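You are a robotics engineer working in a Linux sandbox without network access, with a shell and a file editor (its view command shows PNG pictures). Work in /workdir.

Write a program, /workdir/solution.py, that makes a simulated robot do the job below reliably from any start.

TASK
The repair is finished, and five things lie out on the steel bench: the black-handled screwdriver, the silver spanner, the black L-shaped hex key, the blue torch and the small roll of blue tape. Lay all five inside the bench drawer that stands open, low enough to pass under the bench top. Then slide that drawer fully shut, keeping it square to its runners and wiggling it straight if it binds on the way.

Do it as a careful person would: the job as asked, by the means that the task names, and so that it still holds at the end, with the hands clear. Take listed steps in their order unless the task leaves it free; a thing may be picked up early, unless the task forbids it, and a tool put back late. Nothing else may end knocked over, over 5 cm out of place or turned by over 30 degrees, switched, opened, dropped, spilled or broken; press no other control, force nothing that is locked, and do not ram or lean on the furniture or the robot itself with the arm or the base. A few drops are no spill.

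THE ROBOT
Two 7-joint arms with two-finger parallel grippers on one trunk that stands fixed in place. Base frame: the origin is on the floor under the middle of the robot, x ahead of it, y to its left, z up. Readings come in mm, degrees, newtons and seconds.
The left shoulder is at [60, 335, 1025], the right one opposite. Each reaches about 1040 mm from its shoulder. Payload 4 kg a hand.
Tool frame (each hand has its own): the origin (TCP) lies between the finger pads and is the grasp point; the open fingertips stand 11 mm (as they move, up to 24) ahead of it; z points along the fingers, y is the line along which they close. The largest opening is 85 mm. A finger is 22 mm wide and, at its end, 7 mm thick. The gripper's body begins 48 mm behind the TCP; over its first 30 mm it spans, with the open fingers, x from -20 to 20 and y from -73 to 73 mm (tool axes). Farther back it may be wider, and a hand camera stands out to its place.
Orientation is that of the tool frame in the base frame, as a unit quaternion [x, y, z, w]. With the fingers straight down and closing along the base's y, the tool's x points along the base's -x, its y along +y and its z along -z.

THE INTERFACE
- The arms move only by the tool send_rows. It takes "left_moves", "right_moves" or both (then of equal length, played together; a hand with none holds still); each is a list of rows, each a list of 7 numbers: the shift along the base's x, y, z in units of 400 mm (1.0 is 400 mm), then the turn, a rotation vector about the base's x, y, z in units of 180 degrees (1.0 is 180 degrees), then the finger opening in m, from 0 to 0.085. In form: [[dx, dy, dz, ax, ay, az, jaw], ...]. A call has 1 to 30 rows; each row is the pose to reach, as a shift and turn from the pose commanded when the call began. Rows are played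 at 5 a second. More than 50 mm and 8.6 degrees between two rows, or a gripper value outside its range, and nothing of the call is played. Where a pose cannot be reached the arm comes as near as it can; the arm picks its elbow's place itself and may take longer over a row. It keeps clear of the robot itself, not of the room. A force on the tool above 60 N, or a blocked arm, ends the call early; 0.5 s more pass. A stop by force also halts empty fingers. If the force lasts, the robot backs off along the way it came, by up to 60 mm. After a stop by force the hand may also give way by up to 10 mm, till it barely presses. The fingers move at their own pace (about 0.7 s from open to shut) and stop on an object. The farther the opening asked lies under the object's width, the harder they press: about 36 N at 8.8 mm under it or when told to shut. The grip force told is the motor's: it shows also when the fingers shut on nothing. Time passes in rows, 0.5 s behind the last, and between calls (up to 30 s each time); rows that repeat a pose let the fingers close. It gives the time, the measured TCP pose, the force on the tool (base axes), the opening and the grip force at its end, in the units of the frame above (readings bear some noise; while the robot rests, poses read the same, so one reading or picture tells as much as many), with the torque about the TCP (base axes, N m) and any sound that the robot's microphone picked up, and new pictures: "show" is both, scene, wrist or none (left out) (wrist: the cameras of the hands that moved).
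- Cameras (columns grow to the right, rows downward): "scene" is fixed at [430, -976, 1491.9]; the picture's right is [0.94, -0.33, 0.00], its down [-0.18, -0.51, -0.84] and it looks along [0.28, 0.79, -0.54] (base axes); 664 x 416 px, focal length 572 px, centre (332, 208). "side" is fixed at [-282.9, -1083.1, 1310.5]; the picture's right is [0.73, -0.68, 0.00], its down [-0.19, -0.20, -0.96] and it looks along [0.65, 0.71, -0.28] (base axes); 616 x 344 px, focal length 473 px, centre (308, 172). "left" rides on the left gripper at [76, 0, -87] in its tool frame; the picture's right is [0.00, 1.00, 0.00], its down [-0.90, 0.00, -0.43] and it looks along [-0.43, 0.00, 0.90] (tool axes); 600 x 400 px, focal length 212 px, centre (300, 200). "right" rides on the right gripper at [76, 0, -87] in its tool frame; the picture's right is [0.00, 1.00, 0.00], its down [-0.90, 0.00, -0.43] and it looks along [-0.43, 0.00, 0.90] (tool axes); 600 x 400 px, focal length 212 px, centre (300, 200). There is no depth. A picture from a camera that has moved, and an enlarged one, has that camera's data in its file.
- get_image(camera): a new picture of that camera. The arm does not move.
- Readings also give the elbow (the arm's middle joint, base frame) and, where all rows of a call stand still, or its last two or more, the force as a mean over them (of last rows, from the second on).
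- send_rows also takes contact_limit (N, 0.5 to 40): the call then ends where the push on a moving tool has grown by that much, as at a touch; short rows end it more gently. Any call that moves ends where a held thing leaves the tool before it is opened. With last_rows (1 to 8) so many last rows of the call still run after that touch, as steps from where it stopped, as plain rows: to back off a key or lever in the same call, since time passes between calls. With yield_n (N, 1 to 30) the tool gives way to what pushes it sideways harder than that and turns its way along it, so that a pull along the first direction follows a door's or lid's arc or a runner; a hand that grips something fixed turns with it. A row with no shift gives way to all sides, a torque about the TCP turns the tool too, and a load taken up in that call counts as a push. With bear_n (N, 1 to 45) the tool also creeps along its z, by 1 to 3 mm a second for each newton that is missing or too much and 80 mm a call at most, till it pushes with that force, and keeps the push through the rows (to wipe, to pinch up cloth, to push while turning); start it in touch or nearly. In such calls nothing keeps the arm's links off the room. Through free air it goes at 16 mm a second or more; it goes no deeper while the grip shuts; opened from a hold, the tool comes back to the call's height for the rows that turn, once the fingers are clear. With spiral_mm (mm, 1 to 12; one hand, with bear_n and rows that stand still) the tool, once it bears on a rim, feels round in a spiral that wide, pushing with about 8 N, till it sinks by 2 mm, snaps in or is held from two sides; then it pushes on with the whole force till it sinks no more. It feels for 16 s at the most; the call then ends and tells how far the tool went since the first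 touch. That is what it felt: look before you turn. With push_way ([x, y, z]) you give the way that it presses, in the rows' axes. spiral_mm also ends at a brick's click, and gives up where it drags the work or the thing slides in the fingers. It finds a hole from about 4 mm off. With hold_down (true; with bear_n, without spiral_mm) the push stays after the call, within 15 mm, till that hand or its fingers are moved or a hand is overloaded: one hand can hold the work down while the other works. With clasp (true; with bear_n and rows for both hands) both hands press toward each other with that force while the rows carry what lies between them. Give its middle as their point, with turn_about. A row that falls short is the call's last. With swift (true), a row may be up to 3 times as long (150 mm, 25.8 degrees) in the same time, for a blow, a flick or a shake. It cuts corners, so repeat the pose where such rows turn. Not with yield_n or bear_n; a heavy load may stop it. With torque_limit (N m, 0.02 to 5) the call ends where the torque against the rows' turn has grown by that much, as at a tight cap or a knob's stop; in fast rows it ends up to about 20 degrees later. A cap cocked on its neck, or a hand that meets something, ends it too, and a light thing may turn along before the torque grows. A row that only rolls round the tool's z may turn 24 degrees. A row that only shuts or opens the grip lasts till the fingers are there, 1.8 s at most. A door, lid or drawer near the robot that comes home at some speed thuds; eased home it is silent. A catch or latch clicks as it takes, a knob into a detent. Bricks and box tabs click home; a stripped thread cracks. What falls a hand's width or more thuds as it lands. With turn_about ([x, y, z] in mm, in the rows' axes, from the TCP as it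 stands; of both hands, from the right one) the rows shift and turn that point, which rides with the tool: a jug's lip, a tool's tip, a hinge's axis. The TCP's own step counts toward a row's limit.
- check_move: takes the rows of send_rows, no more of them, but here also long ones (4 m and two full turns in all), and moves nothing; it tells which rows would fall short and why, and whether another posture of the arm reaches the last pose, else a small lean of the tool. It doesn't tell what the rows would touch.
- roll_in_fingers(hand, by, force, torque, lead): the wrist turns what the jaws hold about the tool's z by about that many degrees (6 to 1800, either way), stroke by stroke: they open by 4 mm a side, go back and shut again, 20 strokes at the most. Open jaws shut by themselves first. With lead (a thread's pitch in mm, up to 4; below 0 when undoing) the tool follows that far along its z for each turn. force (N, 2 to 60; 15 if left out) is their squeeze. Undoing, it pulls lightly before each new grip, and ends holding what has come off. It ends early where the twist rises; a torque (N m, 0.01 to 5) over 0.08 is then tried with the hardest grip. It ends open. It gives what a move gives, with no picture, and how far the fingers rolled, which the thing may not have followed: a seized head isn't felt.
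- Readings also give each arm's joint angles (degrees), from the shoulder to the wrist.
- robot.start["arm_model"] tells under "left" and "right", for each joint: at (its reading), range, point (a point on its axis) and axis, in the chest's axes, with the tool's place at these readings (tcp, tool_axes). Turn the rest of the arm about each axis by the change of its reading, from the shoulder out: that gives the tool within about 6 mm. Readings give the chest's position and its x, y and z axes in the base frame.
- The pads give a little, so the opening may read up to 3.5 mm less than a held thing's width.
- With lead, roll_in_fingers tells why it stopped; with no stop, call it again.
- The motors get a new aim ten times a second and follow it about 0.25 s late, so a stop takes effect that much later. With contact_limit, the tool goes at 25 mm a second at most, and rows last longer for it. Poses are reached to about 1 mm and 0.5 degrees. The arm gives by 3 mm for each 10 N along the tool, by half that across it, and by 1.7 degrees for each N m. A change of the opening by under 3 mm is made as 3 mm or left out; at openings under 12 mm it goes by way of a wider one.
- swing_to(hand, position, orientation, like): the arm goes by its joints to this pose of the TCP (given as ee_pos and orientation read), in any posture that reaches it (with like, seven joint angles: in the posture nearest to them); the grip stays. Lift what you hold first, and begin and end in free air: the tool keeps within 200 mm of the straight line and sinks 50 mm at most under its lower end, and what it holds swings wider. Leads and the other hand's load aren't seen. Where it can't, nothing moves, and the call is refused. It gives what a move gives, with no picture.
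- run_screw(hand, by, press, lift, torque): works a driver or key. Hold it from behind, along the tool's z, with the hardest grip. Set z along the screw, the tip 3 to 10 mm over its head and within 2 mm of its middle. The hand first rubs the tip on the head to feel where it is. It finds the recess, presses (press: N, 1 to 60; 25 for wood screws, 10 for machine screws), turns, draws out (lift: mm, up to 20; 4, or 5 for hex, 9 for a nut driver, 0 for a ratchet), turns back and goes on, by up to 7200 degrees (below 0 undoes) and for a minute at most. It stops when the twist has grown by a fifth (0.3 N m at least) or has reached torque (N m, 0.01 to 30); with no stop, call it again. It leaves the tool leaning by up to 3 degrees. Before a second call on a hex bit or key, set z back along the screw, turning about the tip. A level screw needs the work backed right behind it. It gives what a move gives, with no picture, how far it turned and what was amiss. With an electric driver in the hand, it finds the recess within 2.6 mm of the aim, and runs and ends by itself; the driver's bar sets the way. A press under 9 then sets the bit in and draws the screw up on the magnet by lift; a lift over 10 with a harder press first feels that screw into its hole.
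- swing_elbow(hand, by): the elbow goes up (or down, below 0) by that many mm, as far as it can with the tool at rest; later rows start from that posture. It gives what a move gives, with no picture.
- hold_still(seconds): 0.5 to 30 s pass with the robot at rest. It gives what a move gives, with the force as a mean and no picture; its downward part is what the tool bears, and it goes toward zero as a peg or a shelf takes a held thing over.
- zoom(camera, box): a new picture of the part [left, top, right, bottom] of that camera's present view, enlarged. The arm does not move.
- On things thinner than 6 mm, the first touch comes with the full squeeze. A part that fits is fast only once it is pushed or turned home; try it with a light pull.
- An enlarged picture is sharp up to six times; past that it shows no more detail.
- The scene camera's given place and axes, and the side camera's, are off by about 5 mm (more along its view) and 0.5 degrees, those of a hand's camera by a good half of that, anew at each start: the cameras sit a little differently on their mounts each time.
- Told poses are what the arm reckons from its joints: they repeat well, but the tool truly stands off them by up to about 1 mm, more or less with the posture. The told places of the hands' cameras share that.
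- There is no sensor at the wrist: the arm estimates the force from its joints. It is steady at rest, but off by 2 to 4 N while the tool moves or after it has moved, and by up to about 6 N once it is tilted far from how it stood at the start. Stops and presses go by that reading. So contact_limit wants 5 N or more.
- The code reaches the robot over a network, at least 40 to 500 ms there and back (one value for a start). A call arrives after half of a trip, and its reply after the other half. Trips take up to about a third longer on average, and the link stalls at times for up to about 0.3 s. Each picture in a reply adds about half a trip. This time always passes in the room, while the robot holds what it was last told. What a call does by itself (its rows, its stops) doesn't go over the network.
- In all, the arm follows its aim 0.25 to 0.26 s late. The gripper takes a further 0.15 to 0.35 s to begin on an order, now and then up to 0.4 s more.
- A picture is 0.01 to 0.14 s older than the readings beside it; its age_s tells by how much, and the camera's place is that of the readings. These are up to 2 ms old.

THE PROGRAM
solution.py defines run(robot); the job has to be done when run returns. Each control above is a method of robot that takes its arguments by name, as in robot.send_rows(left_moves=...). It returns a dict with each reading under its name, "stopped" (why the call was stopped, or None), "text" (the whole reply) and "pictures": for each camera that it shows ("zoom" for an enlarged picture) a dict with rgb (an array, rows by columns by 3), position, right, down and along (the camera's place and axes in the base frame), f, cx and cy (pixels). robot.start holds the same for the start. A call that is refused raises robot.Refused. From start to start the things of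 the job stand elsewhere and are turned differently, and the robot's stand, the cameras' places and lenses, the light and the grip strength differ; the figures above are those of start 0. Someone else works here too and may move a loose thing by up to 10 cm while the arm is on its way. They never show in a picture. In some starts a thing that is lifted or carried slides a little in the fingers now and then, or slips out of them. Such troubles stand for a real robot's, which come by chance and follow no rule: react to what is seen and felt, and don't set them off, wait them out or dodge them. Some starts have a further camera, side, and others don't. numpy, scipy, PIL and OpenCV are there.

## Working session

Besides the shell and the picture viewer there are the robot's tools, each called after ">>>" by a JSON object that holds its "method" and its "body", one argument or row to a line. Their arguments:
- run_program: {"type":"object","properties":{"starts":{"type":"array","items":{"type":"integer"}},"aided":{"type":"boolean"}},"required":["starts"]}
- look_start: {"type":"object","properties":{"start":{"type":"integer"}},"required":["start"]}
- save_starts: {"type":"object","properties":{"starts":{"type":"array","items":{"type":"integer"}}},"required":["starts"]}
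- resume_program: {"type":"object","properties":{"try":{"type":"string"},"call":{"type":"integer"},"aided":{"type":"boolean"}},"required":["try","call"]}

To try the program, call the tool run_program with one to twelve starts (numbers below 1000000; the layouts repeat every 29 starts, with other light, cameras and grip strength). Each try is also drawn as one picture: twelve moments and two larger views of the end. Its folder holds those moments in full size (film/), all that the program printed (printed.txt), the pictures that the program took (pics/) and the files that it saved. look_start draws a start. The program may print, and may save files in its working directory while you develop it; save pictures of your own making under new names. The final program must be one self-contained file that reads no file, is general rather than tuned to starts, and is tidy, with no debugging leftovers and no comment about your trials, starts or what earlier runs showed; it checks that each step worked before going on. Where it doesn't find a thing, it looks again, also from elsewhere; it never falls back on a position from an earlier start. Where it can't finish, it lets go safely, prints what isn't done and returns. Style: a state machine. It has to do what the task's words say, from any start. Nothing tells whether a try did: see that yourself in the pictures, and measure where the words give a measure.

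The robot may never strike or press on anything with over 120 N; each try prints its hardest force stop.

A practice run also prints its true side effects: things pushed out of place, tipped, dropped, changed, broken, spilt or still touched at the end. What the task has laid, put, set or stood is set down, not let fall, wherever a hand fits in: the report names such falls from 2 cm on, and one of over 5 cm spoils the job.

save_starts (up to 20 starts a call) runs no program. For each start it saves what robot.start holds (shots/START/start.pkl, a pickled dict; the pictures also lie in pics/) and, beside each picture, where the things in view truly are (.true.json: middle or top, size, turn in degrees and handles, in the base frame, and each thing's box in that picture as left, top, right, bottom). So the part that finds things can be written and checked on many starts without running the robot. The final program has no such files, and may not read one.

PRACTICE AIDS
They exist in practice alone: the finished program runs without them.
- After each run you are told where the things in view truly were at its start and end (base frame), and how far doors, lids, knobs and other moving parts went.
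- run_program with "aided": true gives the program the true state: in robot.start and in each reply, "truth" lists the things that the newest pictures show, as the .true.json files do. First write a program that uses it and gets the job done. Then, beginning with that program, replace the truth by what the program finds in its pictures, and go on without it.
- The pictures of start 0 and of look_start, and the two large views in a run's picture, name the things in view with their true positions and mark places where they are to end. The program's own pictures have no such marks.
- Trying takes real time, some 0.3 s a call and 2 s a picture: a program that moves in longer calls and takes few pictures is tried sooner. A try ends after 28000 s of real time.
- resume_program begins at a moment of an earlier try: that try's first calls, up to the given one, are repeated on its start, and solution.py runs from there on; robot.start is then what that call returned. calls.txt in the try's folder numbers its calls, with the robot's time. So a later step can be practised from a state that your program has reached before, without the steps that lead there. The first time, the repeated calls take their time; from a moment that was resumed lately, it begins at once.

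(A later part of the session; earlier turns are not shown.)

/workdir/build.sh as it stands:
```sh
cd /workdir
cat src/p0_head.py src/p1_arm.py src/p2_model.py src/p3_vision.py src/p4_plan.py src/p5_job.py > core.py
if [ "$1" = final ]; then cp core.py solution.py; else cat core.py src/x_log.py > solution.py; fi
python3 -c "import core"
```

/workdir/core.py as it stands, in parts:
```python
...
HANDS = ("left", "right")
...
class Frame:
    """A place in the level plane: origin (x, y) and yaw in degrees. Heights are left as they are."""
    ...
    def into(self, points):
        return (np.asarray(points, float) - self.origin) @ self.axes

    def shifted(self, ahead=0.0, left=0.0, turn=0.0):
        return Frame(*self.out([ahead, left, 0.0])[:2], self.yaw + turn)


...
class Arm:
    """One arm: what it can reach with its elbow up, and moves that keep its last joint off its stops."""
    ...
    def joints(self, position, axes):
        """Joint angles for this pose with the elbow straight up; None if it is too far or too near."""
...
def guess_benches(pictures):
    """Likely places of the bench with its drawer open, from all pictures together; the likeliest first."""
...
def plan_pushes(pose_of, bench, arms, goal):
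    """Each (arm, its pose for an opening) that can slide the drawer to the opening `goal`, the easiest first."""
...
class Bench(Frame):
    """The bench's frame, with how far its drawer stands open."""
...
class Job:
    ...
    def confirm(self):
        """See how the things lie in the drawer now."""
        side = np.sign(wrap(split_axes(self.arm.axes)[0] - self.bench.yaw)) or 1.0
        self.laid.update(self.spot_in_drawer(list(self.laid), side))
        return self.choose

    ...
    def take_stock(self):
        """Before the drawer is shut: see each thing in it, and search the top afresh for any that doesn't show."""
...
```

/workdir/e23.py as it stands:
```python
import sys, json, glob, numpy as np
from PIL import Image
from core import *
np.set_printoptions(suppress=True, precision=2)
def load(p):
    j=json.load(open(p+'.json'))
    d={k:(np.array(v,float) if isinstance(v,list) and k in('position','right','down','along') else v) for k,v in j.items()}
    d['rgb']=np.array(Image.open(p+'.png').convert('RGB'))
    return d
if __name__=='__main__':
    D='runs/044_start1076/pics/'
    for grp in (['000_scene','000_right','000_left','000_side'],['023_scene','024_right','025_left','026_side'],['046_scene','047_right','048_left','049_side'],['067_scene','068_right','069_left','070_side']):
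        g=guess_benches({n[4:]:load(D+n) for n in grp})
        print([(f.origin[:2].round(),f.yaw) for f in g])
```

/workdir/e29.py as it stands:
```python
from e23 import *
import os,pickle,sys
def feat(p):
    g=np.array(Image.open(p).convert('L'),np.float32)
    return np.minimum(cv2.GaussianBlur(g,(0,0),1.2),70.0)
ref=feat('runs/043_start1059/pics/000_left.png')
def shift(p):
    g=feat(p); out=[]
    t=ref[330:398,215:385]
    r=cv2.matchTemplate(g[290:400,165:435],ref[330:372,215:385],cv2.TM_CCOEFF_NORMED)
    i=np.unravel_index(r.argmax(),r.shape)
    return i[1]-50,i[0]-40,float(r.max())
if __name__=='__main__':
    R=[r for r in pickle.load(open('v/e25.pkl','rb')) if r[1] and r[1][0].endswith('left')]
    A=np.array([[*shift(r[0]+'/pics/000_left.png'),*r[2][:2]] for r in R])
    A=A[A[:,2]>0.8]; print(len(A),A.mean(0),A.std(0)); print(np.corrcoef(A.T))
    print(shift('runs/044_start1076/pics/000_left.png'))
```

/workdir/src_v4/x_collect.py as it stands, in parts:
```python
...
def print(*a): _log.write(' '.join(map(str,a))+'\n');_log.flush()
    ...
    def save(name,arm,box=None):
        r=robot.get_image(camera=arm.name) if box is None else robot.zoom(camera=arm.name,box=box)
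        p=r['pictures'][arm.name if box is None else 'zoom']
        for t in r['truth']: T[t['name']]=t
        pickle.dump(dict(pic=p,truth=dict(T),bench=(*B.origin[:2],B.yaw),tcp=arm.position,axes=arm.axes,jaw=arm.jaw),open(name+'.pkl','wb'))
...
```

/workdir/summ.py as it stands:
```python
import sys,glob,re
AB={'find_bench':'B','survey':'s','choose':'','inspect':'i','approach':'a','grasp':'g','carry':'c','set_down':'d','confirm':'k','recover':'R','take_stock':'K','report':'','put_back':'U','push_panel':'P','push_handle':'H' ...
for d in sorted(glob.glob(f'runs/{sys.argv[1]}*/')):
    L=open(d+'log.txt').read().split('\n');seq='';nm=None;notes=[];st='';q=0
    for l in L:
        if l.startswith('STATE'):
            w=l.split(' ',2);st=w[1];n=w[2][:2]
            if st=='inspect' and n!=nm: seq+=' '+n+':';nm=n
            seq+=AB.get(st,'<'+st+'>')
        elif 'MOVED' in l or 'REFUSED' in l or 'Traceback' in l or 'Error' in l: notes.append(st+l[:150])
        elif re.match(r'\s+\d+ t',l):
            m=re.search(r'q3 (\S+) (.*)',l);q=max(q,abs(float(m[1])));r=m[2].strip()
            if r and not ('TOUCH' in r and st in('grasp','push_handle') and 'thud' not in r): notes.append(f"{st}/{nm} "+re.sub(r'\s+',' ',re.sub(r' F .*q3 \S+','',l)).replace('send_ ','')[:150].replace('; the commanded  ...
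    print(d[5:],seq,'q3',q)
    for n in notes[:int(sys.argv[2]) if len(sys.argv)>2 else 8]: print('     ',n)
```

>>> {"method": "save_starts", "body": {
  "starts": [2060,2061,2062,2063,2064,2065,2066,2067,2068,2069,2070,2071,2072,2073,2074,2075,2076,2077,2078,2079]
}}

```text
shots/2060: start.pkl, pics/000_scene.true.json, pics/000_right.true.json, pics/000_left.true.json, pics/000_side.true.json
shots/2061: start.pkl, pics/000_scene.true.json, pics/000_right.true.json, pics/000_left.true.json, pics/000_side.true.json
shots/2062: start.pkl, pics/000_scene.true.json, pics/000_right.true.json, pics/000_left.true.json, pics/000_side.true.json
shots/2063: start.pkl, pics/000_scene.true.json, pics/000_right.true.json, pics/000_left.true.json, pics/000_side.true.json
shots/2064: start.pkl, pics/000_scene.true.json, pics/000_right.true.json, pics/000_left.true.json, pics/000_side.true.json
shots/2065: start.pkl, pics/000_scene.true.json, pics/000_right.true.json, pics/000_left.true.json, pics/000_side.true.json
shots/2066: start.pkl, pics/000_scene.true.json, pics/000_right.true.json, pics/000_left.true.json, pics/000_side.true.json
shots/2067: start.pkl, pics/000_scene.true.json, pics/000_right.true.json, pics/000_left.true.json, pics/000_side.true.json
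shots/2068: start.pkl, pics/000_scene.true.json, pics/000_right.true.json, pics/000_left.true.json, pics/000_side.true.json
shots/2069: start.pkl, pics/000_scene.true.json, pics/000_right.true.json, pics/000_left.true.json, pics/000_side.true.json
shots/2070: start.pkl, pics/000_scene.true.json, pics/000_right.true.json, pics/000_left.true.json, pics/000_side.true.json
shots/2071: start.pkl, pics/000_scene.true.json, pics/000_right.true.json, pics/000_left.true.json, pics/000_side.true.json
shots/2072: start.pkl, pics/000_scene.true.json, pics/000_right.true.json, pics/000_left.true.json, pics/000_side.true.json
shots/2073: start.pkl, pics/000_scene.true.json, pics/000_right.true.json, pics/000_left.true.json, pics/000_side.true.json
shots/2074: start.pkl, pics/000_scene.true.json, pics/000_right.true.json, pics/000_left.true.json, pics/000_side.true.json
shots/2075: start.pkl, pics/000_scene.true.json, pics/000_right.true.json, pics/000_left.true.json, pics/000_side.true.json
shots/2076: start.pkl, pics/000_scene.true.json, pics/000_right.true.json, pics/000_left.true.json, pics/000_side.true.json
shots/2077: start.pkl, pics/000_scene.true.json, pics/000_right.true.json, pics/000_left.true.json, pics/000_side.true.json
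shots/2078: start.pkl, pics/000_scene.true.json, pics/000_right.true.json, pics/000_left.true.json, pics/000_side.true.json
shots/2079: start.pkl, pics/000_scene.true.json, pics/000_right.true.json, pics/000_left.true.json, pics/000_side.true.json
```

>>> {"method": "save_starts", "body": {
  "starts": [2080,2081,2082,2083,2084,2085,2086,2087,2088,2089,2090,2091,2092,2093,2094,2095,2096,2097,2098,2099]
}}

```text
shots/2080: start.pkl, pics/000_scene.true.json, pics/000_right.true.json, pics/000_left.true.json, pics/000_side.true.json
shots/2081: start.pkl, pics/000_scene.true.json, pics/000_right.true.json, pics/000_left.true.json, pics/000_side.true.json
shots/2082: start.pkl, pics/000_scene.true.json, pics/000_right.true.json, pics/000_left.true.json, pics/000_side.true.json
shots/2083: start.pkl, pics/000_scene.true.json, pics/000_right.true.json, pics/000_left.true.json, pics/000_side.true.json
shots/2084: start.pkl, pics/000_scene.true.json, pics/000_right.true.json, pics/000_left.true.json, pics/000_side.true.json
shots/2085: start.pkl, pics/000_scene.true.json, pics/000_right.true.json, pics/000_left.true.json, pics/000_side.true.json
shots/2086: start.pkl, pics/000_scene.true.json, pics/000_right.true.json, pics/000_left.true.json, pics/000_side.true.json
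shots/2087: start.pkl, pics/000_scene.true.json, pics/000_right.true.json, pics/000_left.true.json, pics/000_side.true.json
shots/2088: start.pkl, pics/000_scene.true.json, pics/000_right.true.json, pics/000_left.true.json, pics/000_side.true.json
shots/2089: start.pkl, pics/000_scene.true.json, pics/000_right.true.json, pics/000_left.true.json, pics/000_side.true.json
shots/2090: start.pkl, pics/000_scene.true.json, pics/000_right.true.json, pics/000_left.true.json, pics/000_side.true.json
shots/2091: start.pkl, pics/000_scene.true.json, pics/000_right.true.json, pics/000_left.true.json, pics/000_side.true.json
shots/2092: start.pkl, pics/000_scene.true.json, pics/000_right.true.json, pics/000_left.true.json, pics/000_side.true.json
shots/2093: start.pkl, pics/000_scene.true.json, pics/000_right.true.json, pics/000_left.true.json, pics/000_side.true.json
shots/2094: start.pkl, pics/000_scene.true.json, pics/000_right.true.json, pics/000_left.true.json, pics/000_side.true.json
shots/2095: start.pkl, pics/000_scene.true.json, pics/000_right.true.json, pics/000_left.true.json, pics/000_side.true.json
shots/2096: start.pkl, pics/000_scene.true.json, pics/000_right.true.json, pics/000_left.true.json, pics/000_side.true.json
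shots/2097: start.pkl, pics/000_scene.true.json, pics/000_right.true.json, pics/000_left.true.json, pics/000_side.true.json
shots/2098: start.pkl, pics/000_scene.true.json, pics/000_right.true.json, pics/000_left.true.json, pics/000_side.true.json
shots/2099: start.pkl, pics/000_scene.true.json, pics/000_right.true.json, pics/000_left.true.json, pics/000_side.true.json
```

```bash
cd /workdir && cat > e30.py <<'E'
from e29 import *
from multiprocessing import Pool
def one(s):
    st=pickle.load(open(f'shots/{s}/start.pkl','rb')); P=st['pictures']
    T={}
    for f in glob.glob(f'shots/{s}/pics/*.true.json'):
        j=json.load(open(f)); j=j if isinstance(j,list) else next(v for v in j.values() if isinstance(v,list) and v and isinstance(v[0],dict))
        for t in j: T[t['name']]=t
    t=T.get('inside of the right bench drawer'); err=None
    g=guess_benches(P)
    if t:
        c=np.array(t.get('centre',t.get('top')),float); F=Frame(c[0],c[1],t['yaw']+90).shifted(-10)
        err=[F.into(x.origin)[:2].round() for x in g]
    sh=[np.array(shift(f'shots/{s}/pics/000_{h}.png'))-[5.15,1.95,0] for h in HANDS]
    q=[]
    for h in HANDS:
        G=np.asarray(P[h]['rgb'],np.float32).mean(2)
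        q.append((np.median(G[:200]),np.percentile(np.abs(cv2.Laplacian(cv2.GaussianBlur(G,(0,0),0.8),cv2.CV_32F))[240:],99.5)/np.median(G[:200])))
    return s,err,sh,q
if __name__=='__main__':
    with Pool(2) as p: R=p.map(one,range(2000,2100))
    pickle.dump(R,open('v/e30.pkl','wb'))
    print('no truth',[r[0] for r in R if r[1] is None]); print('first guess off',[(r[0],r[1]) for r in R if r[1] and np.abs(r[1][0]).max()>14])
    for k,n in ((0,'x'),(1,'y')):
        print(n,[(r[0],[round(float(s[k])) for s in r[2]]) for r in sorted(R,key=lambda r:-max(abs(s[k])*(s[2]>0.8) for s in r[2]))[:6]])
    print('dark',[(r[0],[round(float(x[0])) for x in r[3]]) for r in sorted(R,key=lambda r:min(x[0] for x in r[3]))[:3]])
    print('bright',[(r[0],[round(float(x[0])) for x in r[3]]) for r in sorted(R,key=lambda r:-max(x[0] for x in r[3]))[:3]])
    print('blur',[(r[0],[round(float(x[1]),2) for x in r[3]]) for r in sorted(R,key=lambda r:sum(x[1] for x in r[3]))[:3]])
E
OMP_NUM_THREADS=1 python3 e30.py
```

```text
no truth []
first guess off [(2016, [array([-20., -12.]), array([ -20., -100.]), array([-20.,  76.])])]
x [(2093, [21, -4]), (2037, [-3, -17]), (2076, [2, -16]), (2069, [16, -4]), (2077, [-14, 3]), (2098, [-13, 2])]
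y [(2076, [-25, -2]), (2070, [-24, -7]), (2063, [-23, 5]), (2068, [-23, 16]), (2086, [22, -1]), (2036, [-22, -9])]
dark [(2018, [90, 145]), (2027, [92, 128]), (2014, [94, 140])]
bright [(2054, [121, 180]), (2069, [105, 172]), (2074, [116, 168])]
blur [(2076, [0.24, 0.22]), (2063, [0.31, 0.16]), (2059, [0.31, 0.16])]
```

```bash
cd /workdir && sh build.sh && tail -3 solution.py
```

```text
    try: j.run()
    except Exception:
        L(traceback.format_exc()); raise
```

>>> {"method": "run_program", "body": {
  "starts": [2093,2037,2076,2069,2070,2063,2068,2086,2018,2054,2016]
}}

```text
start 2093: the program ran to its end; ended at 656 s after 279 calls; force stops 0; side effects: none; picture: runs/051_start2093/film.png
truly, at the start (base frame, mm): hex key middle [656.0, -265.0, 803.0], turned -92.0 degrees; inside of the right bench drawer top [620.0, 2.0, 639.0], turned -90.0 degrees; cross screwdriver middle [746.0, 340.0, 815.0], turned -9.0 degrees; spanner middle [853.0, -190.0, 804.0], turned 35.0 degrees; insulating tape middle [834.0, 115.0, 809.0], turned 63.0 degrees; torch middle [845.0, -23.0, 822.0], turned -177.0 degrees; right bench drawer middle [518.0, 2.0, 673.0], slid to 260.0 (shut 0.0, open 340.0)
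truly, at the end (base frame, mm): hex key middle [806.0, -134.0, 642.0], turned -88.0 degrees; cross screwdriver middle [742.0, -4.0, 654.0], turned -89.0 degrees; spanner middle [792.0, 18.0, 643.0], turned 91.0 degrees; insulating tape middle [806.0, 159.0, 648.0], turned 121.0 degrees; torch middle [779.0, -148.0, 661.0], turned 44.0 degrees; right bench drawer middle [778.0, 2.0, 673.0], slid to 0.0 (shut 0.0, open 340.0)
truly, parts that move: right bench drawer slides from 0 (shut) to 340 (open) mm: 260 at the start, -0 to 260 on the way, 0 at the end; tare button slides from 0 (shut) to 2 (open) mm: -0 at the start, -0 to -0 on the way, -0 at the end
The hex key slipped out of the fingers.
Not done: the hex key is not seen in the drawer.

start 2037: the program ran to its end; ended at 408 s after 173 calls; force stops 0; side effects: none; picture: runs/051_start2037/film.png
truly, at the start (base frame, mm): hex key middle [597.0, -238.0, 803.0], turned 9.0 degrees; inside of the right bench drawer top [570.0, 52.0, 639.0], turned -90.0 degrees; cross screwdriver middle [690.0, 353.0, 815.0], turned 58.0 degrees; spanner middle [623.0, 101.0, 804.0], turned -166.0 degrees; insulating tape middle [876.0, 263.0, 809.0], turned -18.0 degrees; torch middle [784.0, -37.0, 822.0], turned 177.0 degrees; right bench drawer middle [468.0, 52.0, 673.0], slid to 260.0 (shut 0.0, open 340.0)
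truly, at the end (base frame, mm): hex key middle [733.0, -83.0, 642.0], turned 90.0 degrees; cross screwdriver middle [694.0, 141.0, 654.0], turned -91.0 degrees; spanner middle [743.0, 71.0, 643.0], turned 90.0 degrees; insulating tape middle [757.0, 205.0, 648.0], turned 13.0 degrees; torch middle [682.0, -64.0, 661.0], turned 75.0 degrees; right bench drawer middle [728.0, 52.0, 673.0], slid to 0.0 (shut 0.0, open 340.0)
truly, parts that move: right bench drawer slides from 0 (shut) to 340 (open) mm: 260 at the start, -0 to 260 on the way, 0 at the end
All five things are in the drawer and it is shut.

start 2076: the program ran to its end; ended at 478 s after 233 calls; force stops 0; side effects: none; picture: runs/051_start2076/film.png
truly, at the start (base frame, mm): hex key middle [753.0, -133.0, 803.0], turned -57.0 degrees; inside of the right bench drawer top [670.0, 52.0, 639.0], turned -90.0 degrees; cross screwdriver middle [885.0, 419.0, 815.0], turned 8.0 degrees; spanner middle [707.0, 21.0, 804.0], turned 50.0 degrees; insulating tape middle [974.0, 234.0, 809.0], turned -139.0 degrees; torch middle [960.0, -95.0, 822.0], turned 53.0 degrees; right bench drawer middle [568.0, 52.0, 673.0], slid to 260.0 (shut 0.0, open 340.0)
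truly, at the end (base frame, mm): hex key middle [828.0, -82.0, 642.0], turned 90.0 degrees; cross screwdriver middle [798.0, 147.0, 654.0], turned 91.0 degrees; spanner middle [841.0, 165.0, 643.0], turned 91.0 degrees; insulating tape middle [853.0, 18.0, 648.0], turned 41.0 degrees; torch middle [788.0, -51.0, 661.0], turned 105.0 degrees; right bench drawer middle [828.0, 52.0, 673.0], slid to 0.0 (shut 0.0, open 340.0)
truly, parts that move: right bench drawer slides from 0 (shut) to 340 (open) mm: 260 at the start, -0 to 260 on the way, 0 at the end; tare button slides from 0 (shut) to 2 (open) mm: -0 at the start, -0 to -0 on the way, -0 at the end
The hex key slipped out of the fingers.
All five things are in the drawer and it is shut.

start 2069: the program ran to its end; ended at 381 s after 181 calls; force stops 0; side effects: none; picture: runs/051_start2069/film.png
truly, at the start (base frame, mm): hex key middle [737.0, -129.0, 803.0], turned 93.0 degrees; inside of the right bench drawer top [520.0, 52.0, 639.0], turned -90.0 degrees; cross screwdriver middle [785.0, 334.0, 815.0], turned -25.0 degrees; spanner middle [560.0, -44.0, 804.0], turned 119.0 degrees; insulating tape middle [764.0, 16.0, 809.0], turned 110.0 degrees; torch middle [858.0, -111.0, 822.0], turned -3.0 degrees; right bench drawer middle [418.0, 52.0, 673.0], slid to 260.0 (shut 0.0, open 340.0)
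truly, at the end (base frame, mm): hex key middle [710.0, -83.0, 642.0], turned -90.0 degrees; cross screwdriver middle [653.0, -41.0, 654.0], turned -87.0 degrees; spanner middle [695.0, 74.0, 643.0], turned 91.0 degrees; insulating tape middle [705.0, 206.0, 648.0], turned 120.0 degrees; torch middle [642.0, 174.0, 660.0], turned -93.0 degrees; right bench drawer middle [678.0, 52.0, 673.0], slid to 0.0 (shut 0.0, open 340.0)
truly, parts that move: right bench drawer slides from 0 (shut) to 340 (open) mm: 260 at the start, 0 to 260 on the way, 0 at the end; tare button slides from 0 (shut) to 2 (open) mm: -0 at the start, -0 to -0 on the way, -0 at the end
The hex key slipped out of the fingers.
All five things are in the drawer and it is shut.

start 2070: the program ran to its end; ended at 430 s after 186 calls; force stops 0; side effects: none; picture: runs/051_start2070/film.png
truly, at the start (base frame, mm): hex key middle [672.0, -205.0, 803.0], turned -37.0 degrees; inside of the right bench drawer top [570.0, 52.0, 639.0], turned -90.0 degrees; cross screwdriver middle [822.0, 402.0, 815.0], turned 117.0 degrees; spanner middle [614.0, 22.0, 804.0], turned 82.0 degrees; insulating tape middle [769.0, 38.0, 809.0], turned 4.0 degrees; torch middle [743.0, -66.0, 822.0], turned -171.0 degrees; right bench drawer middle [468.0, 52.0, 673.0], slid to 260.0 (shut 0.0, open 340.0)
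truly, at the end (base frame, mm): hex key middle [754.0, 191.0, 642.0], turned -91.0 degrees; cross screwdriver middle [701.0, 146.0, 654.0], turned 89.0 degrees; spanner middle [738.0, -50.0, 643.0], turned 91.0 degrees; insulating tape middle [762.0, 89.0, 648.0], turned 35.0 degrees; torch middle [698.0, -58.0, 661.0], turned 88.0 degrees; right bench drawer middle [728.0, 52.0, 673.0], slid to 0.0 (shut 0.0, open 340.0)
truly, parts that move: right bench drawer slides from 0 (shut) to 340 (open) mm: 260 at the start, 0 to 260 on the way, 0 at the end; tare button slides from 0 (shut) to 2 (open) mm: -0 at the start, -0 to -0 on the way, -0 at the end
All five things are in the drawer and it is shut.

start 2063: the program ran to its end; ended at 470 s after 182 calls; force stops 0; side effects: none; picture: runs/051_start2063/film.png
truly, at the start (base frame, mm): hex key middle [589.0, -316.0, 803.0], turned 6.0 degrees; inside of the right bench drawer top [520.0, 2.0, 639.0], turned -90.0 degrees; cross screwdriver middle [610.0, 353.0, 815.0], turned 124.0 degrees; spanner middle [620.0, -17.0, 804.0], turned -150.0 degrees; insulating tape middle [765.0, 22.0, 809.0], turned 127.0 degrees; torch middle [809.0, -194.0, 822.0], turned 172.0 degrees; right bench drawer middle [418.0, 2.0, 673.0], slid to 260.0 (shut 0.0, open 340.0)
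truly, at the end (base frame, mm): hex key middle [679.0, 135.0, 642.0], turned 90.0 degrees; cross screwdriver middle [648.0, -87.0, 654.0], turned 89.0 degrees; spanner middle [689.0, -20.0, 643.0], turned 91.0 degrees; insulating tape middle [707.0, -145.0, 648.0], turned 141.0 degrees; torch middle [636.0, 74.0, 661.0], turned 74.0 degrees; right bench drawer middle [678.0, 2.0, 673.0], slid to 0.4 (shut 0.0, open 340.0)
truly, parts that move: right bench drawer slides from 0 (shut) to 340 (open) mm: 260 at the start, 0 to 262.9 on the way, 0.4 at the end
All five things are in the drawer and it is shut.

start 2068: the program ran to its end; ended at 364 s after 169 calls; force stops 0; side effects: none; picture: runs/051_start2068/film.png
truly, at the start (base frame, mm): hex key middle [683.0, 350.0, 803.0], turned -10.0 degrees; inside of the right bench drawer top [543.0, 405.0, 639.0], turned -45.0 degrees; cross screwdriver middle [391.0, 748.0, 815.0], turned 116.0 degrees; spanner middle [616.0, 589.0, 804.0], turned 25.0 degrees; insulating tape middle [776.0, 611.0, 809.0], turned -30.0 degrees; torch middle [887.0, 389.0, 822.0], turned 115.0 degrees; right bench drawer middle [471.0, 333.0, 673.0], slid to 260.0 (shut 0.0, open 340.0)
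truly, at the end (base frame, mm): hex key middle [773.0, 440.0, 642.0], turned -45.0 degrees; cross screwdriver middle [699.0, 431.0, 654.0], turned -45.0 degrees; spanner middle [592.0, 596.0, 643.0], turned -44.0 degrees; insulating tape middle [709.0, 514.0, 648.0], turned 30.0 degrees; torch middle [559.0, 570.0, 661.0], turned 136.0 degrees; right bench drawer middle [655.0, 517.0, 673.0], slid to 0.0 (shut 0.0, open 340.0); sponge middle [254.0, 1103.0, 816.0]
truly, parts that move: right bench drawer slides from 0 (shut) to 340 (open) mm: 260 at the start, -0 to 260 on the way, 0 at the end
All five things are in the drawer and it is shut.

start 2086: the program ran to its end; ended at 373 s after 149 calls; force stops 0; side effects: none; picture: runs/051_start2086/film.png
truly, at the start (base frame, mm): hex key middle [456.0, -672.0, 803.0], turned 23.0 degrees; inside of the right bench drawer top [546.0, -472.0, 639.0], turned -135.0 degrees; cross screwdriver middle [848.0, -421.0, 815.0], turned -31.0 degrees; spanner middle [675.0, -664.0, 804.0], turned 178.0 degrees; insulating tape middle [582.0, -561.0, 809.0], turned -165.0 degrees; torch middle [546.0, -850.0, 822.0], turned -150.0 degrees; right bench drawer middle [474.0, -400.0, 673.0], slid to 260.0 (shut 0.0, open 340.0)
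truly, at the end (base frame, mm): hex key middle [560.0, -692.0, 642.0], turned 45.0 degrees; cross screwdriver middle [693.0, -497.0, 654.0], turned 47.0 degrees; spanner middle [736.0, -530.0, 643.0], turned -134.0 degrees; insulating tape middle [654.0, -636.0, 648.0], turned -30.0 degrees; torch middle [548.0, -641.0, 661.0], turned -135.0 degrees; right bench drawer middle [658.0, -584.0, 673.0], slid to 0.0 (shut 0.0, open 340.0)
truly, parts that move: right bench drawer slides from 0 (shut) to 340 (open) mm: 260 at the start, 0 to 260 on the way, 0 at the end
All five things are in the drawer and it is shut.

start 2018: the program ran to its end; ended at 458 s after 207 calls; force stops 0; side effects: none; picture: runs/051_start2018/film.png
truly, at the start (base frame, mm): hex key middle [753.0, -133.0, 803.0], turned -57.0 degrees; inside of the right bench drawer top [670.0, 52.0, 639.0], turned -90.0 degrees; cross screwdriver middle [885.0, 419.0, 815.0], turned 8.0 degrees; spanner middle [707.0, 21.0, 804.0], turned 50.0 degrees; insulating tape middle [974.0, 234.0, 809.0], turned -139.0 degrees; torch middle [960.0, -95.0, 822.0], turned 53.0 degrees; right bench drawer middle [568.0, 52.0, 673.0], slid to 260.0 (shut 0.0, open 340.0)
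truly, at the end (base frame, mm): hex key middle [832.0, -83.0, 642.0], turned 90.0 degrees; cross screwdriver middle [791.0, 152.0, 654.0], turned 92.0 degrees; spanner middle [841.0, 156.0, 643.0], turned 91.0 degrees; insulating tape middle [852.0, 3.0, 648.0], turned 73.0 degrees; torch middle [787.0, -52.0, 661.0], turned 105.0 degrees; right bench drawer middle [828.0, 52.0, 673.0], slid to 0.1 (shut 0.0, open 340.0)
truly, parts that move: right bench drawer slides from 0 (shut) to 340 (open) mm: 260 at the start, -0 to 260 on the way, 0.1 at the end; tare button slides from 0 (shut) to 2 (open) mm: -0 at the start, -0 to -0 on the way, -0 at the end
All five things are in the drawer and it is shut.

start 2054: the program ran to its end; ended at 457 s after 214 calls; force stops 0; side effects: none; picture: runs/051_start2054/film.png
truly, at the start (base frame, mm): hex key middle [751.0, -185.0, 803.0], turned 172.0 degrees; inside of the right bench drawer top [470.0, -48.0, 639.0], turned -90.0 degrees; cross screwdriver middle [584.0, 286.0, 815.0], turned 54.0 degrees; spanner middle [507.0, -134.0, 804.0], turned 84.0 degrees; insulating tape middle [859.0, 185.0, 809.0], turned 170.0 degrees; torch middle [843.0, -4.0, 822.0], turned 151.0 degrees; right bench drawer middle [368.0, -48.0, 673.0], slid to 260.0 (shut 0.0, open 340.0)
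truly, at the end (base frame, mm): hex key middle [661.0, -184.0, 642.0], turned -91.0 degrees; cross screwdriver middle [601.0, -145.0, 654.0], turned -89.0 degrees; spanner middle [644.0, -26.0, 643.0], turned 91.0 degrees; insulating tape middle [640.0, 103.0, 648.0], turned 165.0 degrees; torch middle [578.0, 56.0, 657.0], turned -74.0 degrees; right bench drawer middle [628.0, -48.0, 673.0], slid to 0.0 (shut 0.0, open 340.0)
truly, parts that move: right bench drawer slides from 0 (shut) to 340 (open) mm: 260 at the start, 0 to 260 on the way, 0 at the end; left bench drawer slides from 0 (shut) to 340 (open) mm: 0 at the start, 0 to 0 on the way, 0 at the end
The screwdriver slipped out of the fingers.
The tape slipped out of the fingers.
The torch slipped out of the fingers.
All five things are in the drawer and it is shut.

start 2016: the program ran to its end; ended at 480 s after 232 calls; force stops 0; side effects: none; picture: runs/051_start2016/film.png
truly, at the start (base frame, mm): hex key middle [765.0, -266.0, 803.0], turned -127.0 degrees; inside of the right bench drawer top [570.0, -48.0, 639.0], turned -90.0 degrees; cross screwdriver middle [835.0, 92.0, 815.0], turned 98.0 degrees; spanner middle [662.0, -68.0, 804.0], turned -85.0 degrees; insulating tape middle [946.0, 146.0, 809.0], turned 173.0 degrees; torch middle [940.0, -169.0, 822.0], turned 47.0 degrees; right bench drawer middle [468.0, -48.0, 673.0], slid to 260.0 (shut 0.0, open 340.0)
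truly, at the end (base frame, mm): hex key middle [759.0, -183.0, 642.0], turned -90.0 degrees; cross screwdriver middle [696.0, -136.0, 654.0], turned 91.0 degrees; spanner middle [745.0, -29.0, 643.0], turned -90.0 degrees; insulating tape middle [740.0, 104.0, 648.0], turned 100.0 degrees; torch middle [690.0, 64.0, 661.0], turned 105.0 degrees; right bench drawer middle [728.0, -48.0, 673.0], slid to 0.0 (shut 0.0, open 340.0)
truly, parts that move: right bench drawer slides from 0 (shut) to 340 (open) mm: 260 at the start, -0 to 260 on the way, 0 at the end; left bench drawer slides from 0 (shut) to 340 (open) mm: 0 at the start, 0 to 0 on the way, 0 at the end
All five things are in the drawer and it is shut.
```

```bash
cd /workdir && python3 summ.py 051 0 | cut -c1-160; grep "STATE\|SEEN\|GRIP\|REFIT\|TOUCH" runs/051_start2093/log.txt | grep -v "STATE choose" | cut -c1-165 | sed -n 2,75p
```

```text
051_start2016/ Bs sc:iagcdiagcdk sp:iagcdk he:iagcdk ta:iagcdiagcdk to:iagcdiagcdkKPPHHHHF q3 70.1
051_start2018/ Bs sc:iagcdk sp:iaiiagcdk he:iagcdk ta:iagcdiagcdk to:iagcdiagcdkKPPHF q3 72.0
051_start2037/ Bs sc:iagcdk sp:iagcdk he:iaiiagcdk ta:iagcdk to:iagcdkKPPHF q3 104.9
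051_start2054/ Bs sc:iagcRsiagcdk sp:iagcdk he:iagcdk ta:iagcRsiagcdk to:iagcRsiagcdkKPPHF q3 59.9
051_start2063/ Bs sc:iagcdk sp:iagcdk he:iagcdk ta:iagcdk to:iagcdiagcdkKPPHF q3 44.4
051_start2068/ Bs sc:iagcdk sp:iagcdk he:iagiiagcdk ta:iagcdk to:iagcdkKPPHF q3 65.5
051_start2069/ Bs sc:iagcdk sp:iagcdk he:iNiagcRsiagcdk ta:iagcdk to:iagcdkKPPHF q3 59.8
051_start2070/ Bs sc:iagcdk sp:iagcdk he:iagiiagcdk ta:iagcdk to:iagcdkKPPHHF q3 68.0
051_start2076/ Bs sc:iagcdk sp:iagcdk he:iagcRsiagcdiagcdk ta:iagcdiagcdk to:iagcdiagcdkKPPHF q3 71.4
051_start2086/ Bs sc:iagcdk sp:iagcdk he:iagcdk ta:iagcdk to:iagcdkKPPHF q3 55.8
051_start2093/ Bs sc:iagcdk sp:iagcdk he:iagcRsiagcdk ta:iagcdk to:iagcdiagcdddkKsKsKPPHF q3 48.6
STATE survey 
  SEEN to 0.91 [238. -33.]  | ta 0.89 [224. 102.]  | sp 0.62 [ 244. -203.]  | sc 0.64 [136. 328.]  | he 0.91 [  48. -275.] 
STATE inspect screwdriver
  SEEN to 0.91 [238. -33.]  | ta 0.89 [224. 102.]  | sp 0.62 [ 244. -203.]  | he 0.91 [  48. -275.]  | sc 0.83 [132. 332.] 
  GRIP left hold -46.0 turn 0.0 pitch 0 roll 0 open 57.0 firm True gap 99 pos [ 86.2 339.4 825.5] place [-123.   90.  654.] -90
STATE approach screwdriver
  REFIT 0.84 [1.2 0.3] 0.3
STATE grasp screwdriver
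STATE carry screwdriver
STATE set_down screwdriver
STATE confirm screwdriver
  SEEN to 0.91 [238. -33.]  | ta 0.89 [224. 102.]  | sp 0.62 [ 244. -203.]  | he 0.91 [  48. -275.]  | sc* 0.67 [-128.   85.] 
STATE inspect spanner
  SEEN to 0.91 [238. -33.]  | ta 0.89 [224. 102.]  | he 0.91 [  48. -275.]  | sp 0.73 [ 243. -193.]  | sc* 0.67 [-128.   85.] 
  GRIP right hold 6.0 turn 0.0 pitch 20 roll 0 open 37.0 firm True gap 99 pos [ 240.9 -194.3  826.4] place [-75.  18. 644.] 90
STATE approach spanner
  REFIT 0.74 [-2.4 -1.1] 0.4
STATE grasp spanner
STATE carry spanner
STATE set_down spanner
STATE confirm spanner
  SEEN to 0.91 [238. -33.]  | ta 0.89 [224. 102.]  | he 0.91 [  48. -275.]  | sc* 0.93 [-128.   -5.]  | sp* 0.71 [-75.  12.] 
STATE inspect hex key
  SEEN to 0.91 [238. -33.]  | ta 0.89 [224. 102.]  | he 0.96 [  45. -270.]  | sc* 0.93 [-128.   -5.]  | sp* 0.71 [-75.  12.] 
  GRIP right hold 8.0 turn 180.0 pitch 0 roll 0 open 30.0 firm True gap 99 pos [  30.  -277.1  824.3] place [ -60. -138.  642.] -90
STATE approach hex key
  REFIT 0.95 [-0.6 -0.3] 0.6
STATE grasp hex key
STATE carry hex key
STATE recover hex key
  SEEN to 0.91 [238. -33.]  | ta 0.89 [224. 102.]  | he 0.97 [  87. -262.]  | sc* 0.93 [-128.   -5.]  | sp* 0.71 [-75.  12.] 
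STATE survey hex key
  SEEN to 0.91 [238. -33.]  | ta 0.89 [224. 102.]  | he 0.97 [  87. -262.]  | sc* 0.93 [-128.   -5.]  | sp* 0.71 [-75.  12.] 
STATE inspect hex key
  SEEN to 0.91 [238. -33.]  | ta 0.89 [224. 102.]  | he 0.95 [  88. -261.]  | sc* 0.93 [-128.   -5.]  | sp* 0.71 [-75.  12.] 
  GRIP right hold 8.0 turn 180.0 pitch 0 roll 0 open 30.0 firm True gap 99 pos [  72.1 -268.   824.3] place [ -60. -138.  642.] -90
STATE approach hex key
  REFIT 0.95 [-0.3 -0. ] 0.2
STATE grasp hex key
STATE carry hex key
STATE set_down hex key
STATE confirm hex key
  SEEN to 0.91 [238. -33.]  | ta 0.89 [224. 102.]  | sc* 0.96 [-128.   -5.]  | sp* 0.73 [-75.  12.]  | he* 0.97 [ -62. -140.] 
STATE inspect tape
  SEEN to 0.75 [233. -33.]  | ta 0.92 [224. 105.]  | sc* 0.96 [-128.   -5.]  | sp* 0.73 [-75.  12.]  | he* 0.97 [ -62. -140.] 
  GRIP left hold 0.0 turn 345.0 pitch 20 roll 0 open 85.0 firm True gap 55 pos [219.2 106.5 823.3] place [-63. 156. 656.] 60
STATE approach tape
  REFIT 0.95 [-0.   0.4] 0.0
STATE grasp tape
STATE carry tape
STATE set_down tape
   118 t255 send_ l 17 8.0 [-66.  152.3 675.6] w 60.0 F [-0.2, -1.9, 0.2] q3 29.9 row 17 (left hand): TOUCH 
   119 t256 send_ l 8 8.0 [-65.6 152.2 675.5] w 60.0 F [0.1, -1.9, -0.6] q3 29.9 row 4 (left hand): TOUCH 
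STATE confirm tape
  SEEN to 0.75 [233. -33.]  | sc* 0.78 [-120.   -3.]  | sp* 0.57 [-68.  14.]  | he* 0.92 [ -53. -135.]  | ta* 0.89 [-56. 156.] 
STATE inspect torch
  SEEN to 0.91 [235. -25.]  | sc* 0.78 [-120.   -3.]  | sp* 0.57 [-68.  14.]  | he* 0.92 [ -53. -135.]  | ta* 0.89 [-56. 156.] 
  GRIP right hold 2.0 turn 180.0 pitch 20 roll 12 open 54.0 firm True gap 99 pos [228.1 -28.3 831.8] place [ 110. -130.  819.] -177
STATE approach torch
  REFIT 0.83 [-3.8  0.3] -0.4
STATE grasp torch
STATE carry torch
STATE set_down torch
STATE inspect torch
  SEEN to 0.82 [ 101. -135.]  | sc* 0.78 [-120.   -3.]  | sp* 0.57 [-68.  14.]  | he* 0.92 [ -53. -135.]  | ta* 0.89 [-56. 156.] 
  GRIP right hold -18.0 turn 180.0 pitch 0 roll 0 open 54.0 firm True gap 99 pos [ 118.8 -133.5  825.8] place [-132. -132.  658.] 120
STATE approach torch
  REFIT 0.77 [ 0.3 -0.8] -0.2
STATE grasp torch
STATE carry torch
STATE set_down torch
   160 t341 send_ r 17 8.0 [-122.7 -147.5  702.3] w 28.5 F [1.1, 3.3, -3.1] q3 12.3 row 13 (right hand): TOUCH 
   161 t342 send_ r 6 8.0 [-123.2 -147.2  700.3] w 28.5 F [1.1, 1.7, -2.9] q3 12.3 row 2 (right hand): TOUCH 
STATE set_down torch
```

```bash
cd /workdir && python3 - <<'E'
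import pickle,glob,numpy as np
from PIL import Image
fs=sorted(glob.glob('runs/051_start2093/p*confirm.pkl'))
fs=[fs[0],fs[-2],fs[-1],sorted(glob.glob('runs/051_start2093/p*take_stock.pkl'))[0]]
print(fs)
ims=[np.asarray(pickle.load(open(f,'rb'))['pic']['rgb'])[:300,100:500] for f in fs]
Image.fromarray(np.vstack([np.hstack(ims[:2]),np.hstack(ims[2:])])).save('v/a.png')
E
```

```text
['runs/051_start2093/p035_confirm.pkl', 'runs/051_start2093/p125_confirm.pkl', 'runs/051_start2093/p177_confirm.pkl', 'runs/051_start2093/p180_take_stock.pkl']
```

View /workdir/v/a.png

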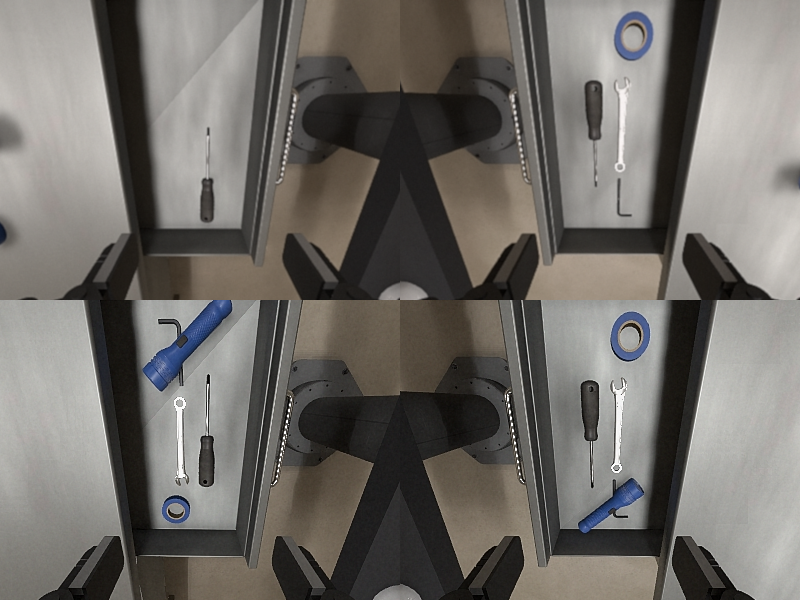

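```bash
cd /workdir && awk '/STATE push_handle/{f=1} f' runs/051_start2016/log.txt | cut -c1-175 | head -62
```

```text
STATE push_handle torch
   186 t375 send_ r 13  [-131.2    2.1  904.5] w 31.4 F [-0.9, -0.2, 0.6] q3 28.4  
   187 t378 send_ r 12  [-172.8   -0.2  905.1] w 31.4 F [-0.2, -0.3, 2.3] q3 70.1  
   188 t380 swing r 0  [-173.    -0.2  904.7] w 31.4 F [-0.5, -0.2, 0.8] q3 57.0  
   189 t382 send_ r 8  [-173.4    0.   838.1] w 31.4 F [-1.1, -0.4, 0.1] q3 51.6  
   190 t382 send_ r 5  [-173.4    0.3  838.4] w 31.4 F [-1.2, -0.5, 0.0] q3 51.5  
   191 t384 send_ r 3  [-173.4    0.3  838.4] w 27.8 F [-1.1, -0.4, 0.1] q3 51.5  
   192 t385 send_ r 6  [-210.8    0.   891. ] w 27.8 F [-0.9, 0.0, 0.0] q3 63.6  
   193 t386 send_ r 1  [-210.5    0.7  905.6] w 27.8 F [-0.4, 0.6, 0.3] q3 66.1  
STATE push_handle torch
   194 t390 send_ r 13  [ -70.7 -365.   974.9] w 27.8 F [0.1, -0.7, 1.0] q3 35.7  
   195 t393 send_ r 13  [-304.2 -706.7 1044.5] w 27.8 F [-0.9, 1.7, 1.0] q3 43.2  
   196 t395 swing r 0  [-304.  -706.3 1045. ] w 27.8 F [-0.6, 0.9, 2.1] q3 1.8  
   197 t399 send_ l 15  [-21.1 429.7 972.8] w 31.4 F [0.6, -0.7, 1.8] q3 8.8  
   198 t402 send_ l 14  [-173.9   -0.1  904.5] w 31.4 F [0.8, -1.2, -0.1] q3 52.0  
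   199 t404 swing l 0  [-173.4    0.3  904.7] w 31.4 F [1.2, -2.0, 0.2] q3 45.7  
   200 t405 send_ l 8  [-173.2    0.   837.8] w 31.4 F [3.3, -0.9, 0.6] q3 41.6  
   201 t406 send_ l 5  [-173.1    0.   837.8] w 31.4 F [3.4, -0.8, 0.6] q3 41.6  
   202 t407 send_ l 3  [-173.1    0.   837.8] w 27.8 F [3.4, -0.9, 0.5] q3 41.6  
   203 t409 send_ l 6  [-210.6    0.3  891.5] w 27.8 F [0.8, -0.9, -2.0] q3 49.4  
   204 t410 send_ l 1  [-211.     0.1  904. ] w 27.8 F [0.4, -0.9, -2.7] q3 52.3  
STATE push_handle torch
   205 t414 send_ l 15  [-36.8 447.3 977.6] w 27.8 F [1.1, -0.2, 0.4] q3 26.4  
   206 t418 send_ l 14  [-306.8  796.4 1044.9] w 27.8 F [1.3, -1.2, -0.3] q3 34.2  
   207 t420 swing l 0  [-306.7  797.  1045.4] w 27.8 F [1.2, -1.3, -1.0] q3 2.9  
   208 t423 send_ r 13  [ -57.2 -363.9  972. ] w 31.4 F [0.0, 0.2, 3.1] q3 -6.7  
   209 t427 send_ r 12  [-173.3   -0.3  905.5] w 31.4 F [-0.6, 0.7, 0.7] q3 53.3  
   210 t428 swing r 0  [-173.1   -0.3  905.5] w 31.4 F [-1.0, 0.5, 0.6] q3 53.3  
   211 t429 send_ r 8  [-172.9   -0.2  826.6] w 31.4 F [-0.4, 0.4, 0.4] q3 49.6  
   212 t430 send_ r 5  [-172.9   -0.4  825.5] w 31.4 F [-0.3, -0.9, 0.7] q3 49.5  
   213 t431 send_ r 3  [-172.9   -0.4  825.5] w 27.8 F [-0.2, -0.8, 0.5] q3 49.5  
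   214 t433 send_ r 6  [-210.5   -0.3  879.1] w 27.8 F [-1.8, 0.3, 0.9] q3 59.3  
   215 t433 send_ r 1  [-210.3   -0.8  904.8] w 27.8 F [-1.7, 0.3, 0.5] q3 66.5  
STATE push_handle torch
   216 t436 send_ r 12  [-191.4    0.6  904.6] w 31.4 F [-0.1, 0.0, 0.7] q3 45.2  
   217 t439 send_ r 12  [-173.    -0.6  904.8] w 31.4 F [0.0, -0.1, 0.9] q3 21.1  
   218 t442 send_ r 8  [-173.2    0.2  749.1] w 31.4 F [-0.4, 0.9, 1.2] q3 14.7  
   219 t445 send_ r 11 10.0 [-142.7    0.3  706.1] w 31.4 F [-0.7, -0.3, 1.2] q3 11.5  
   220 t446 send_ r 5 10.0 [-138.5   -0.1  699.6] w 31.4 F [-0.1, 0.1, 0.7] q3 10.5  
   221 t448 send_ r 3  [-136.7   -0.2  701.4] w 9.6 F [3.0, -0.9, 3.5] q3 10.8  
   222 t452 send_ r 17 18.0 [-75.4  -0.1 697.8] w 9.6 F [-3.8, -0.5, 6.7] q3 13.4  
   223 t455 send_ r 13 18.0 [-23.9  -0.  697.5] w 9.6 F [-3.5, -1.4, 8.1] q3 15.9  
   224 t459 send_ r 14 10.0 [-12.3   0.1 697.8] w 10.0 F [-3.6, -1.4, 8.1] q3 16.7  
   225 t462 send_ r 14 10.0 [ -9.1   0.1 697.4] w 9.6 F [-0.4, 1.4, 1.8] q3 16.6 row 13 (right hand): TOUCH 
   226 t465 send_ r 11 16.0 [ -8.9  -0.  697.4] w 9.6 F [-0.5, 0.7, 0.8] q3 16.3 row 11 (right hand): TOUCH 
   227 t467 send_ r 3  [ -8.4  -0.3 698.1] w 28.5 F [-1.2, -0.7, 0.3] q3 16.1  
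   228 t468 send_ r 6  [-62.4  -0.4 735.8] w 28.5 F [-0.2, -0.3, 1.4] q3 14.8  
   229 t470 send_ r 5  [-62.6   0.1 905.3] w 28.5 F [0.3, -0.6, 0.2] q3 28.9  
STATE finish torch
   230 t473 send_ r 8  [-61.7  -0.1 905.6] w 28.5 F [0.3, -0.1, 1.8] q3 -23.7  
   231 t476 send_ r 14  [ -30.8 -437.9  977.5] w 28.5 F [0.0, -0.2, 0.7] q3 -2.1  
   232 t480 send_ r 13  [-304.  -706.  1044.9] w 28.5 F [0.2, 0.7, 0.8] q3 21.8  
STATE report torch
```

```bash
cd /workdir && for r in 035 037 039 041 045 051; do python3 summ.py $r 0; done | grep "HH" | sed 's/ Bs.*K/ K/' ; python3 - <<'E'
from core import *
import pickle
np.set_printoptions(suppress=True,precision=0)
class L: state=pickle.load(open('shots/2016/start.pkl','rb'))
arms=[Arm(L,n) for n in HANDS]
print(L.state['arm_model']['left'].keys() if isinstance(L.state['arm_model']['left'],dict) else '')
m=L.state['arm_model']['left']; print([j['range'] for j in m['joints']] if 'joints' in m else m)
B=Bench(Frame(560,-48,0),130.0)
for arm,pose_at in plan_pushes(handle_pose,B,arms[::-1],0.0):
    p,a=pose_at(130.0); p=p-60*a[:,2]
    print(arm.name,pose_at.args[1],[arm.joints(np.append(p[:2],z),a) for z in (905,830,750)],arm.joints(*pose_at(0.0)))
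E
```

```text
035_start1028/ KPPHHF q3 62.8
035_start1030/ KPPHHHF q3 68.3
035_start1031/ KPPHHHF q3 73.0
041_start1056/ KPPHHF q3 91.6
045_start1056/ KPPHHF q3 92.0
051_start2016/ KPPHHHHF q3 70.1
051_start2070/ KPPHHF q3 68.0
dict_keys(['at', 'range', 'point', 'axis', 'slides', 'tcp', 'tool_axes'])
{'at': [-4.1, 14.12, -33.58, 89.11, 7.87, 79.16, 149.85], 'range': [[-175.0, 175.0], [-126.0, 126.0], [-175.0, 175.0], [2.0, 145.0], [-175.0, 175.0], [-117.0, 117.0], [-175.0, 175.0]], 'point': [[60.0, 330.0, -128.4], [59.6, 335.4, 0.0], [110.3, 345.4, 204.0], [158.5, 343.5, 408.9], [332.4, 235.1, 370.5], [422.3, 182.6, 350.6], [422.1, 182.4, 183.2]], 'axis': [[0.0, 0.0, -1.0], [-0.0715, 0.9974, 0.0], [0.2433, 0.0174, 0.9698], [0.4755, 0.8693, -0.1349], [0.849, -0.4937, -0.1882], [0.5026, 0.8645, -0.0005], [-0.0004, -0.0004, -1.0]], 'slides': [False, False, False, False, False, False, False], 'tcp': [422.1, 182.4, 41.1], 'tool_axes': [[-1.0, 0.0004, 0.0004], [0.0004, 1.0, -0.0004], [-0.0004, -0.0004, -1.0]]}
right -1 [array([ 63.,  21.,   0., 125.,  65.,  34., 152.]), array([ 63.,  32.,   0., 129.,  89.,  31., 124.]), array([ 63.,  46.,   0., 130., 112.,  33.,  96.])] [ 51.  67.   0. 116. 131.  57.  87.]
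right 1 [array([ 63.,  21.,   0., 125.,  65.,  34., -28.]), array([ 63.,  32.,   0., 129.,  89.,  31., -56.]), array([ 63.,  46.,   0., 130., 112.,  33., -84.])] [ 51.  67.   0. 116. 131.  57. -93.]
left -1 [array([ 69.,  29.,   0., 110.,  54.,  41., -21.]), array([ 69.,  38.,   0., 113.,  68.,  35., -38.]), array([ 69.,  49.,   0., 114.,  85.,  32., -58.])] [ 59.  68.   0. 101. 114.  50. -78.]
left 1 [array([ 69.,  29.,   0., 110.,  54.,  41., 159.]), array([ 69.,  38.,   0., 113.,  68.,  35., 142.]), array([ 69.,  49.,   0., 114.,  85.,  32., 122.])] [ 59.  68.   0. 101. 114.  50. 102.]
```

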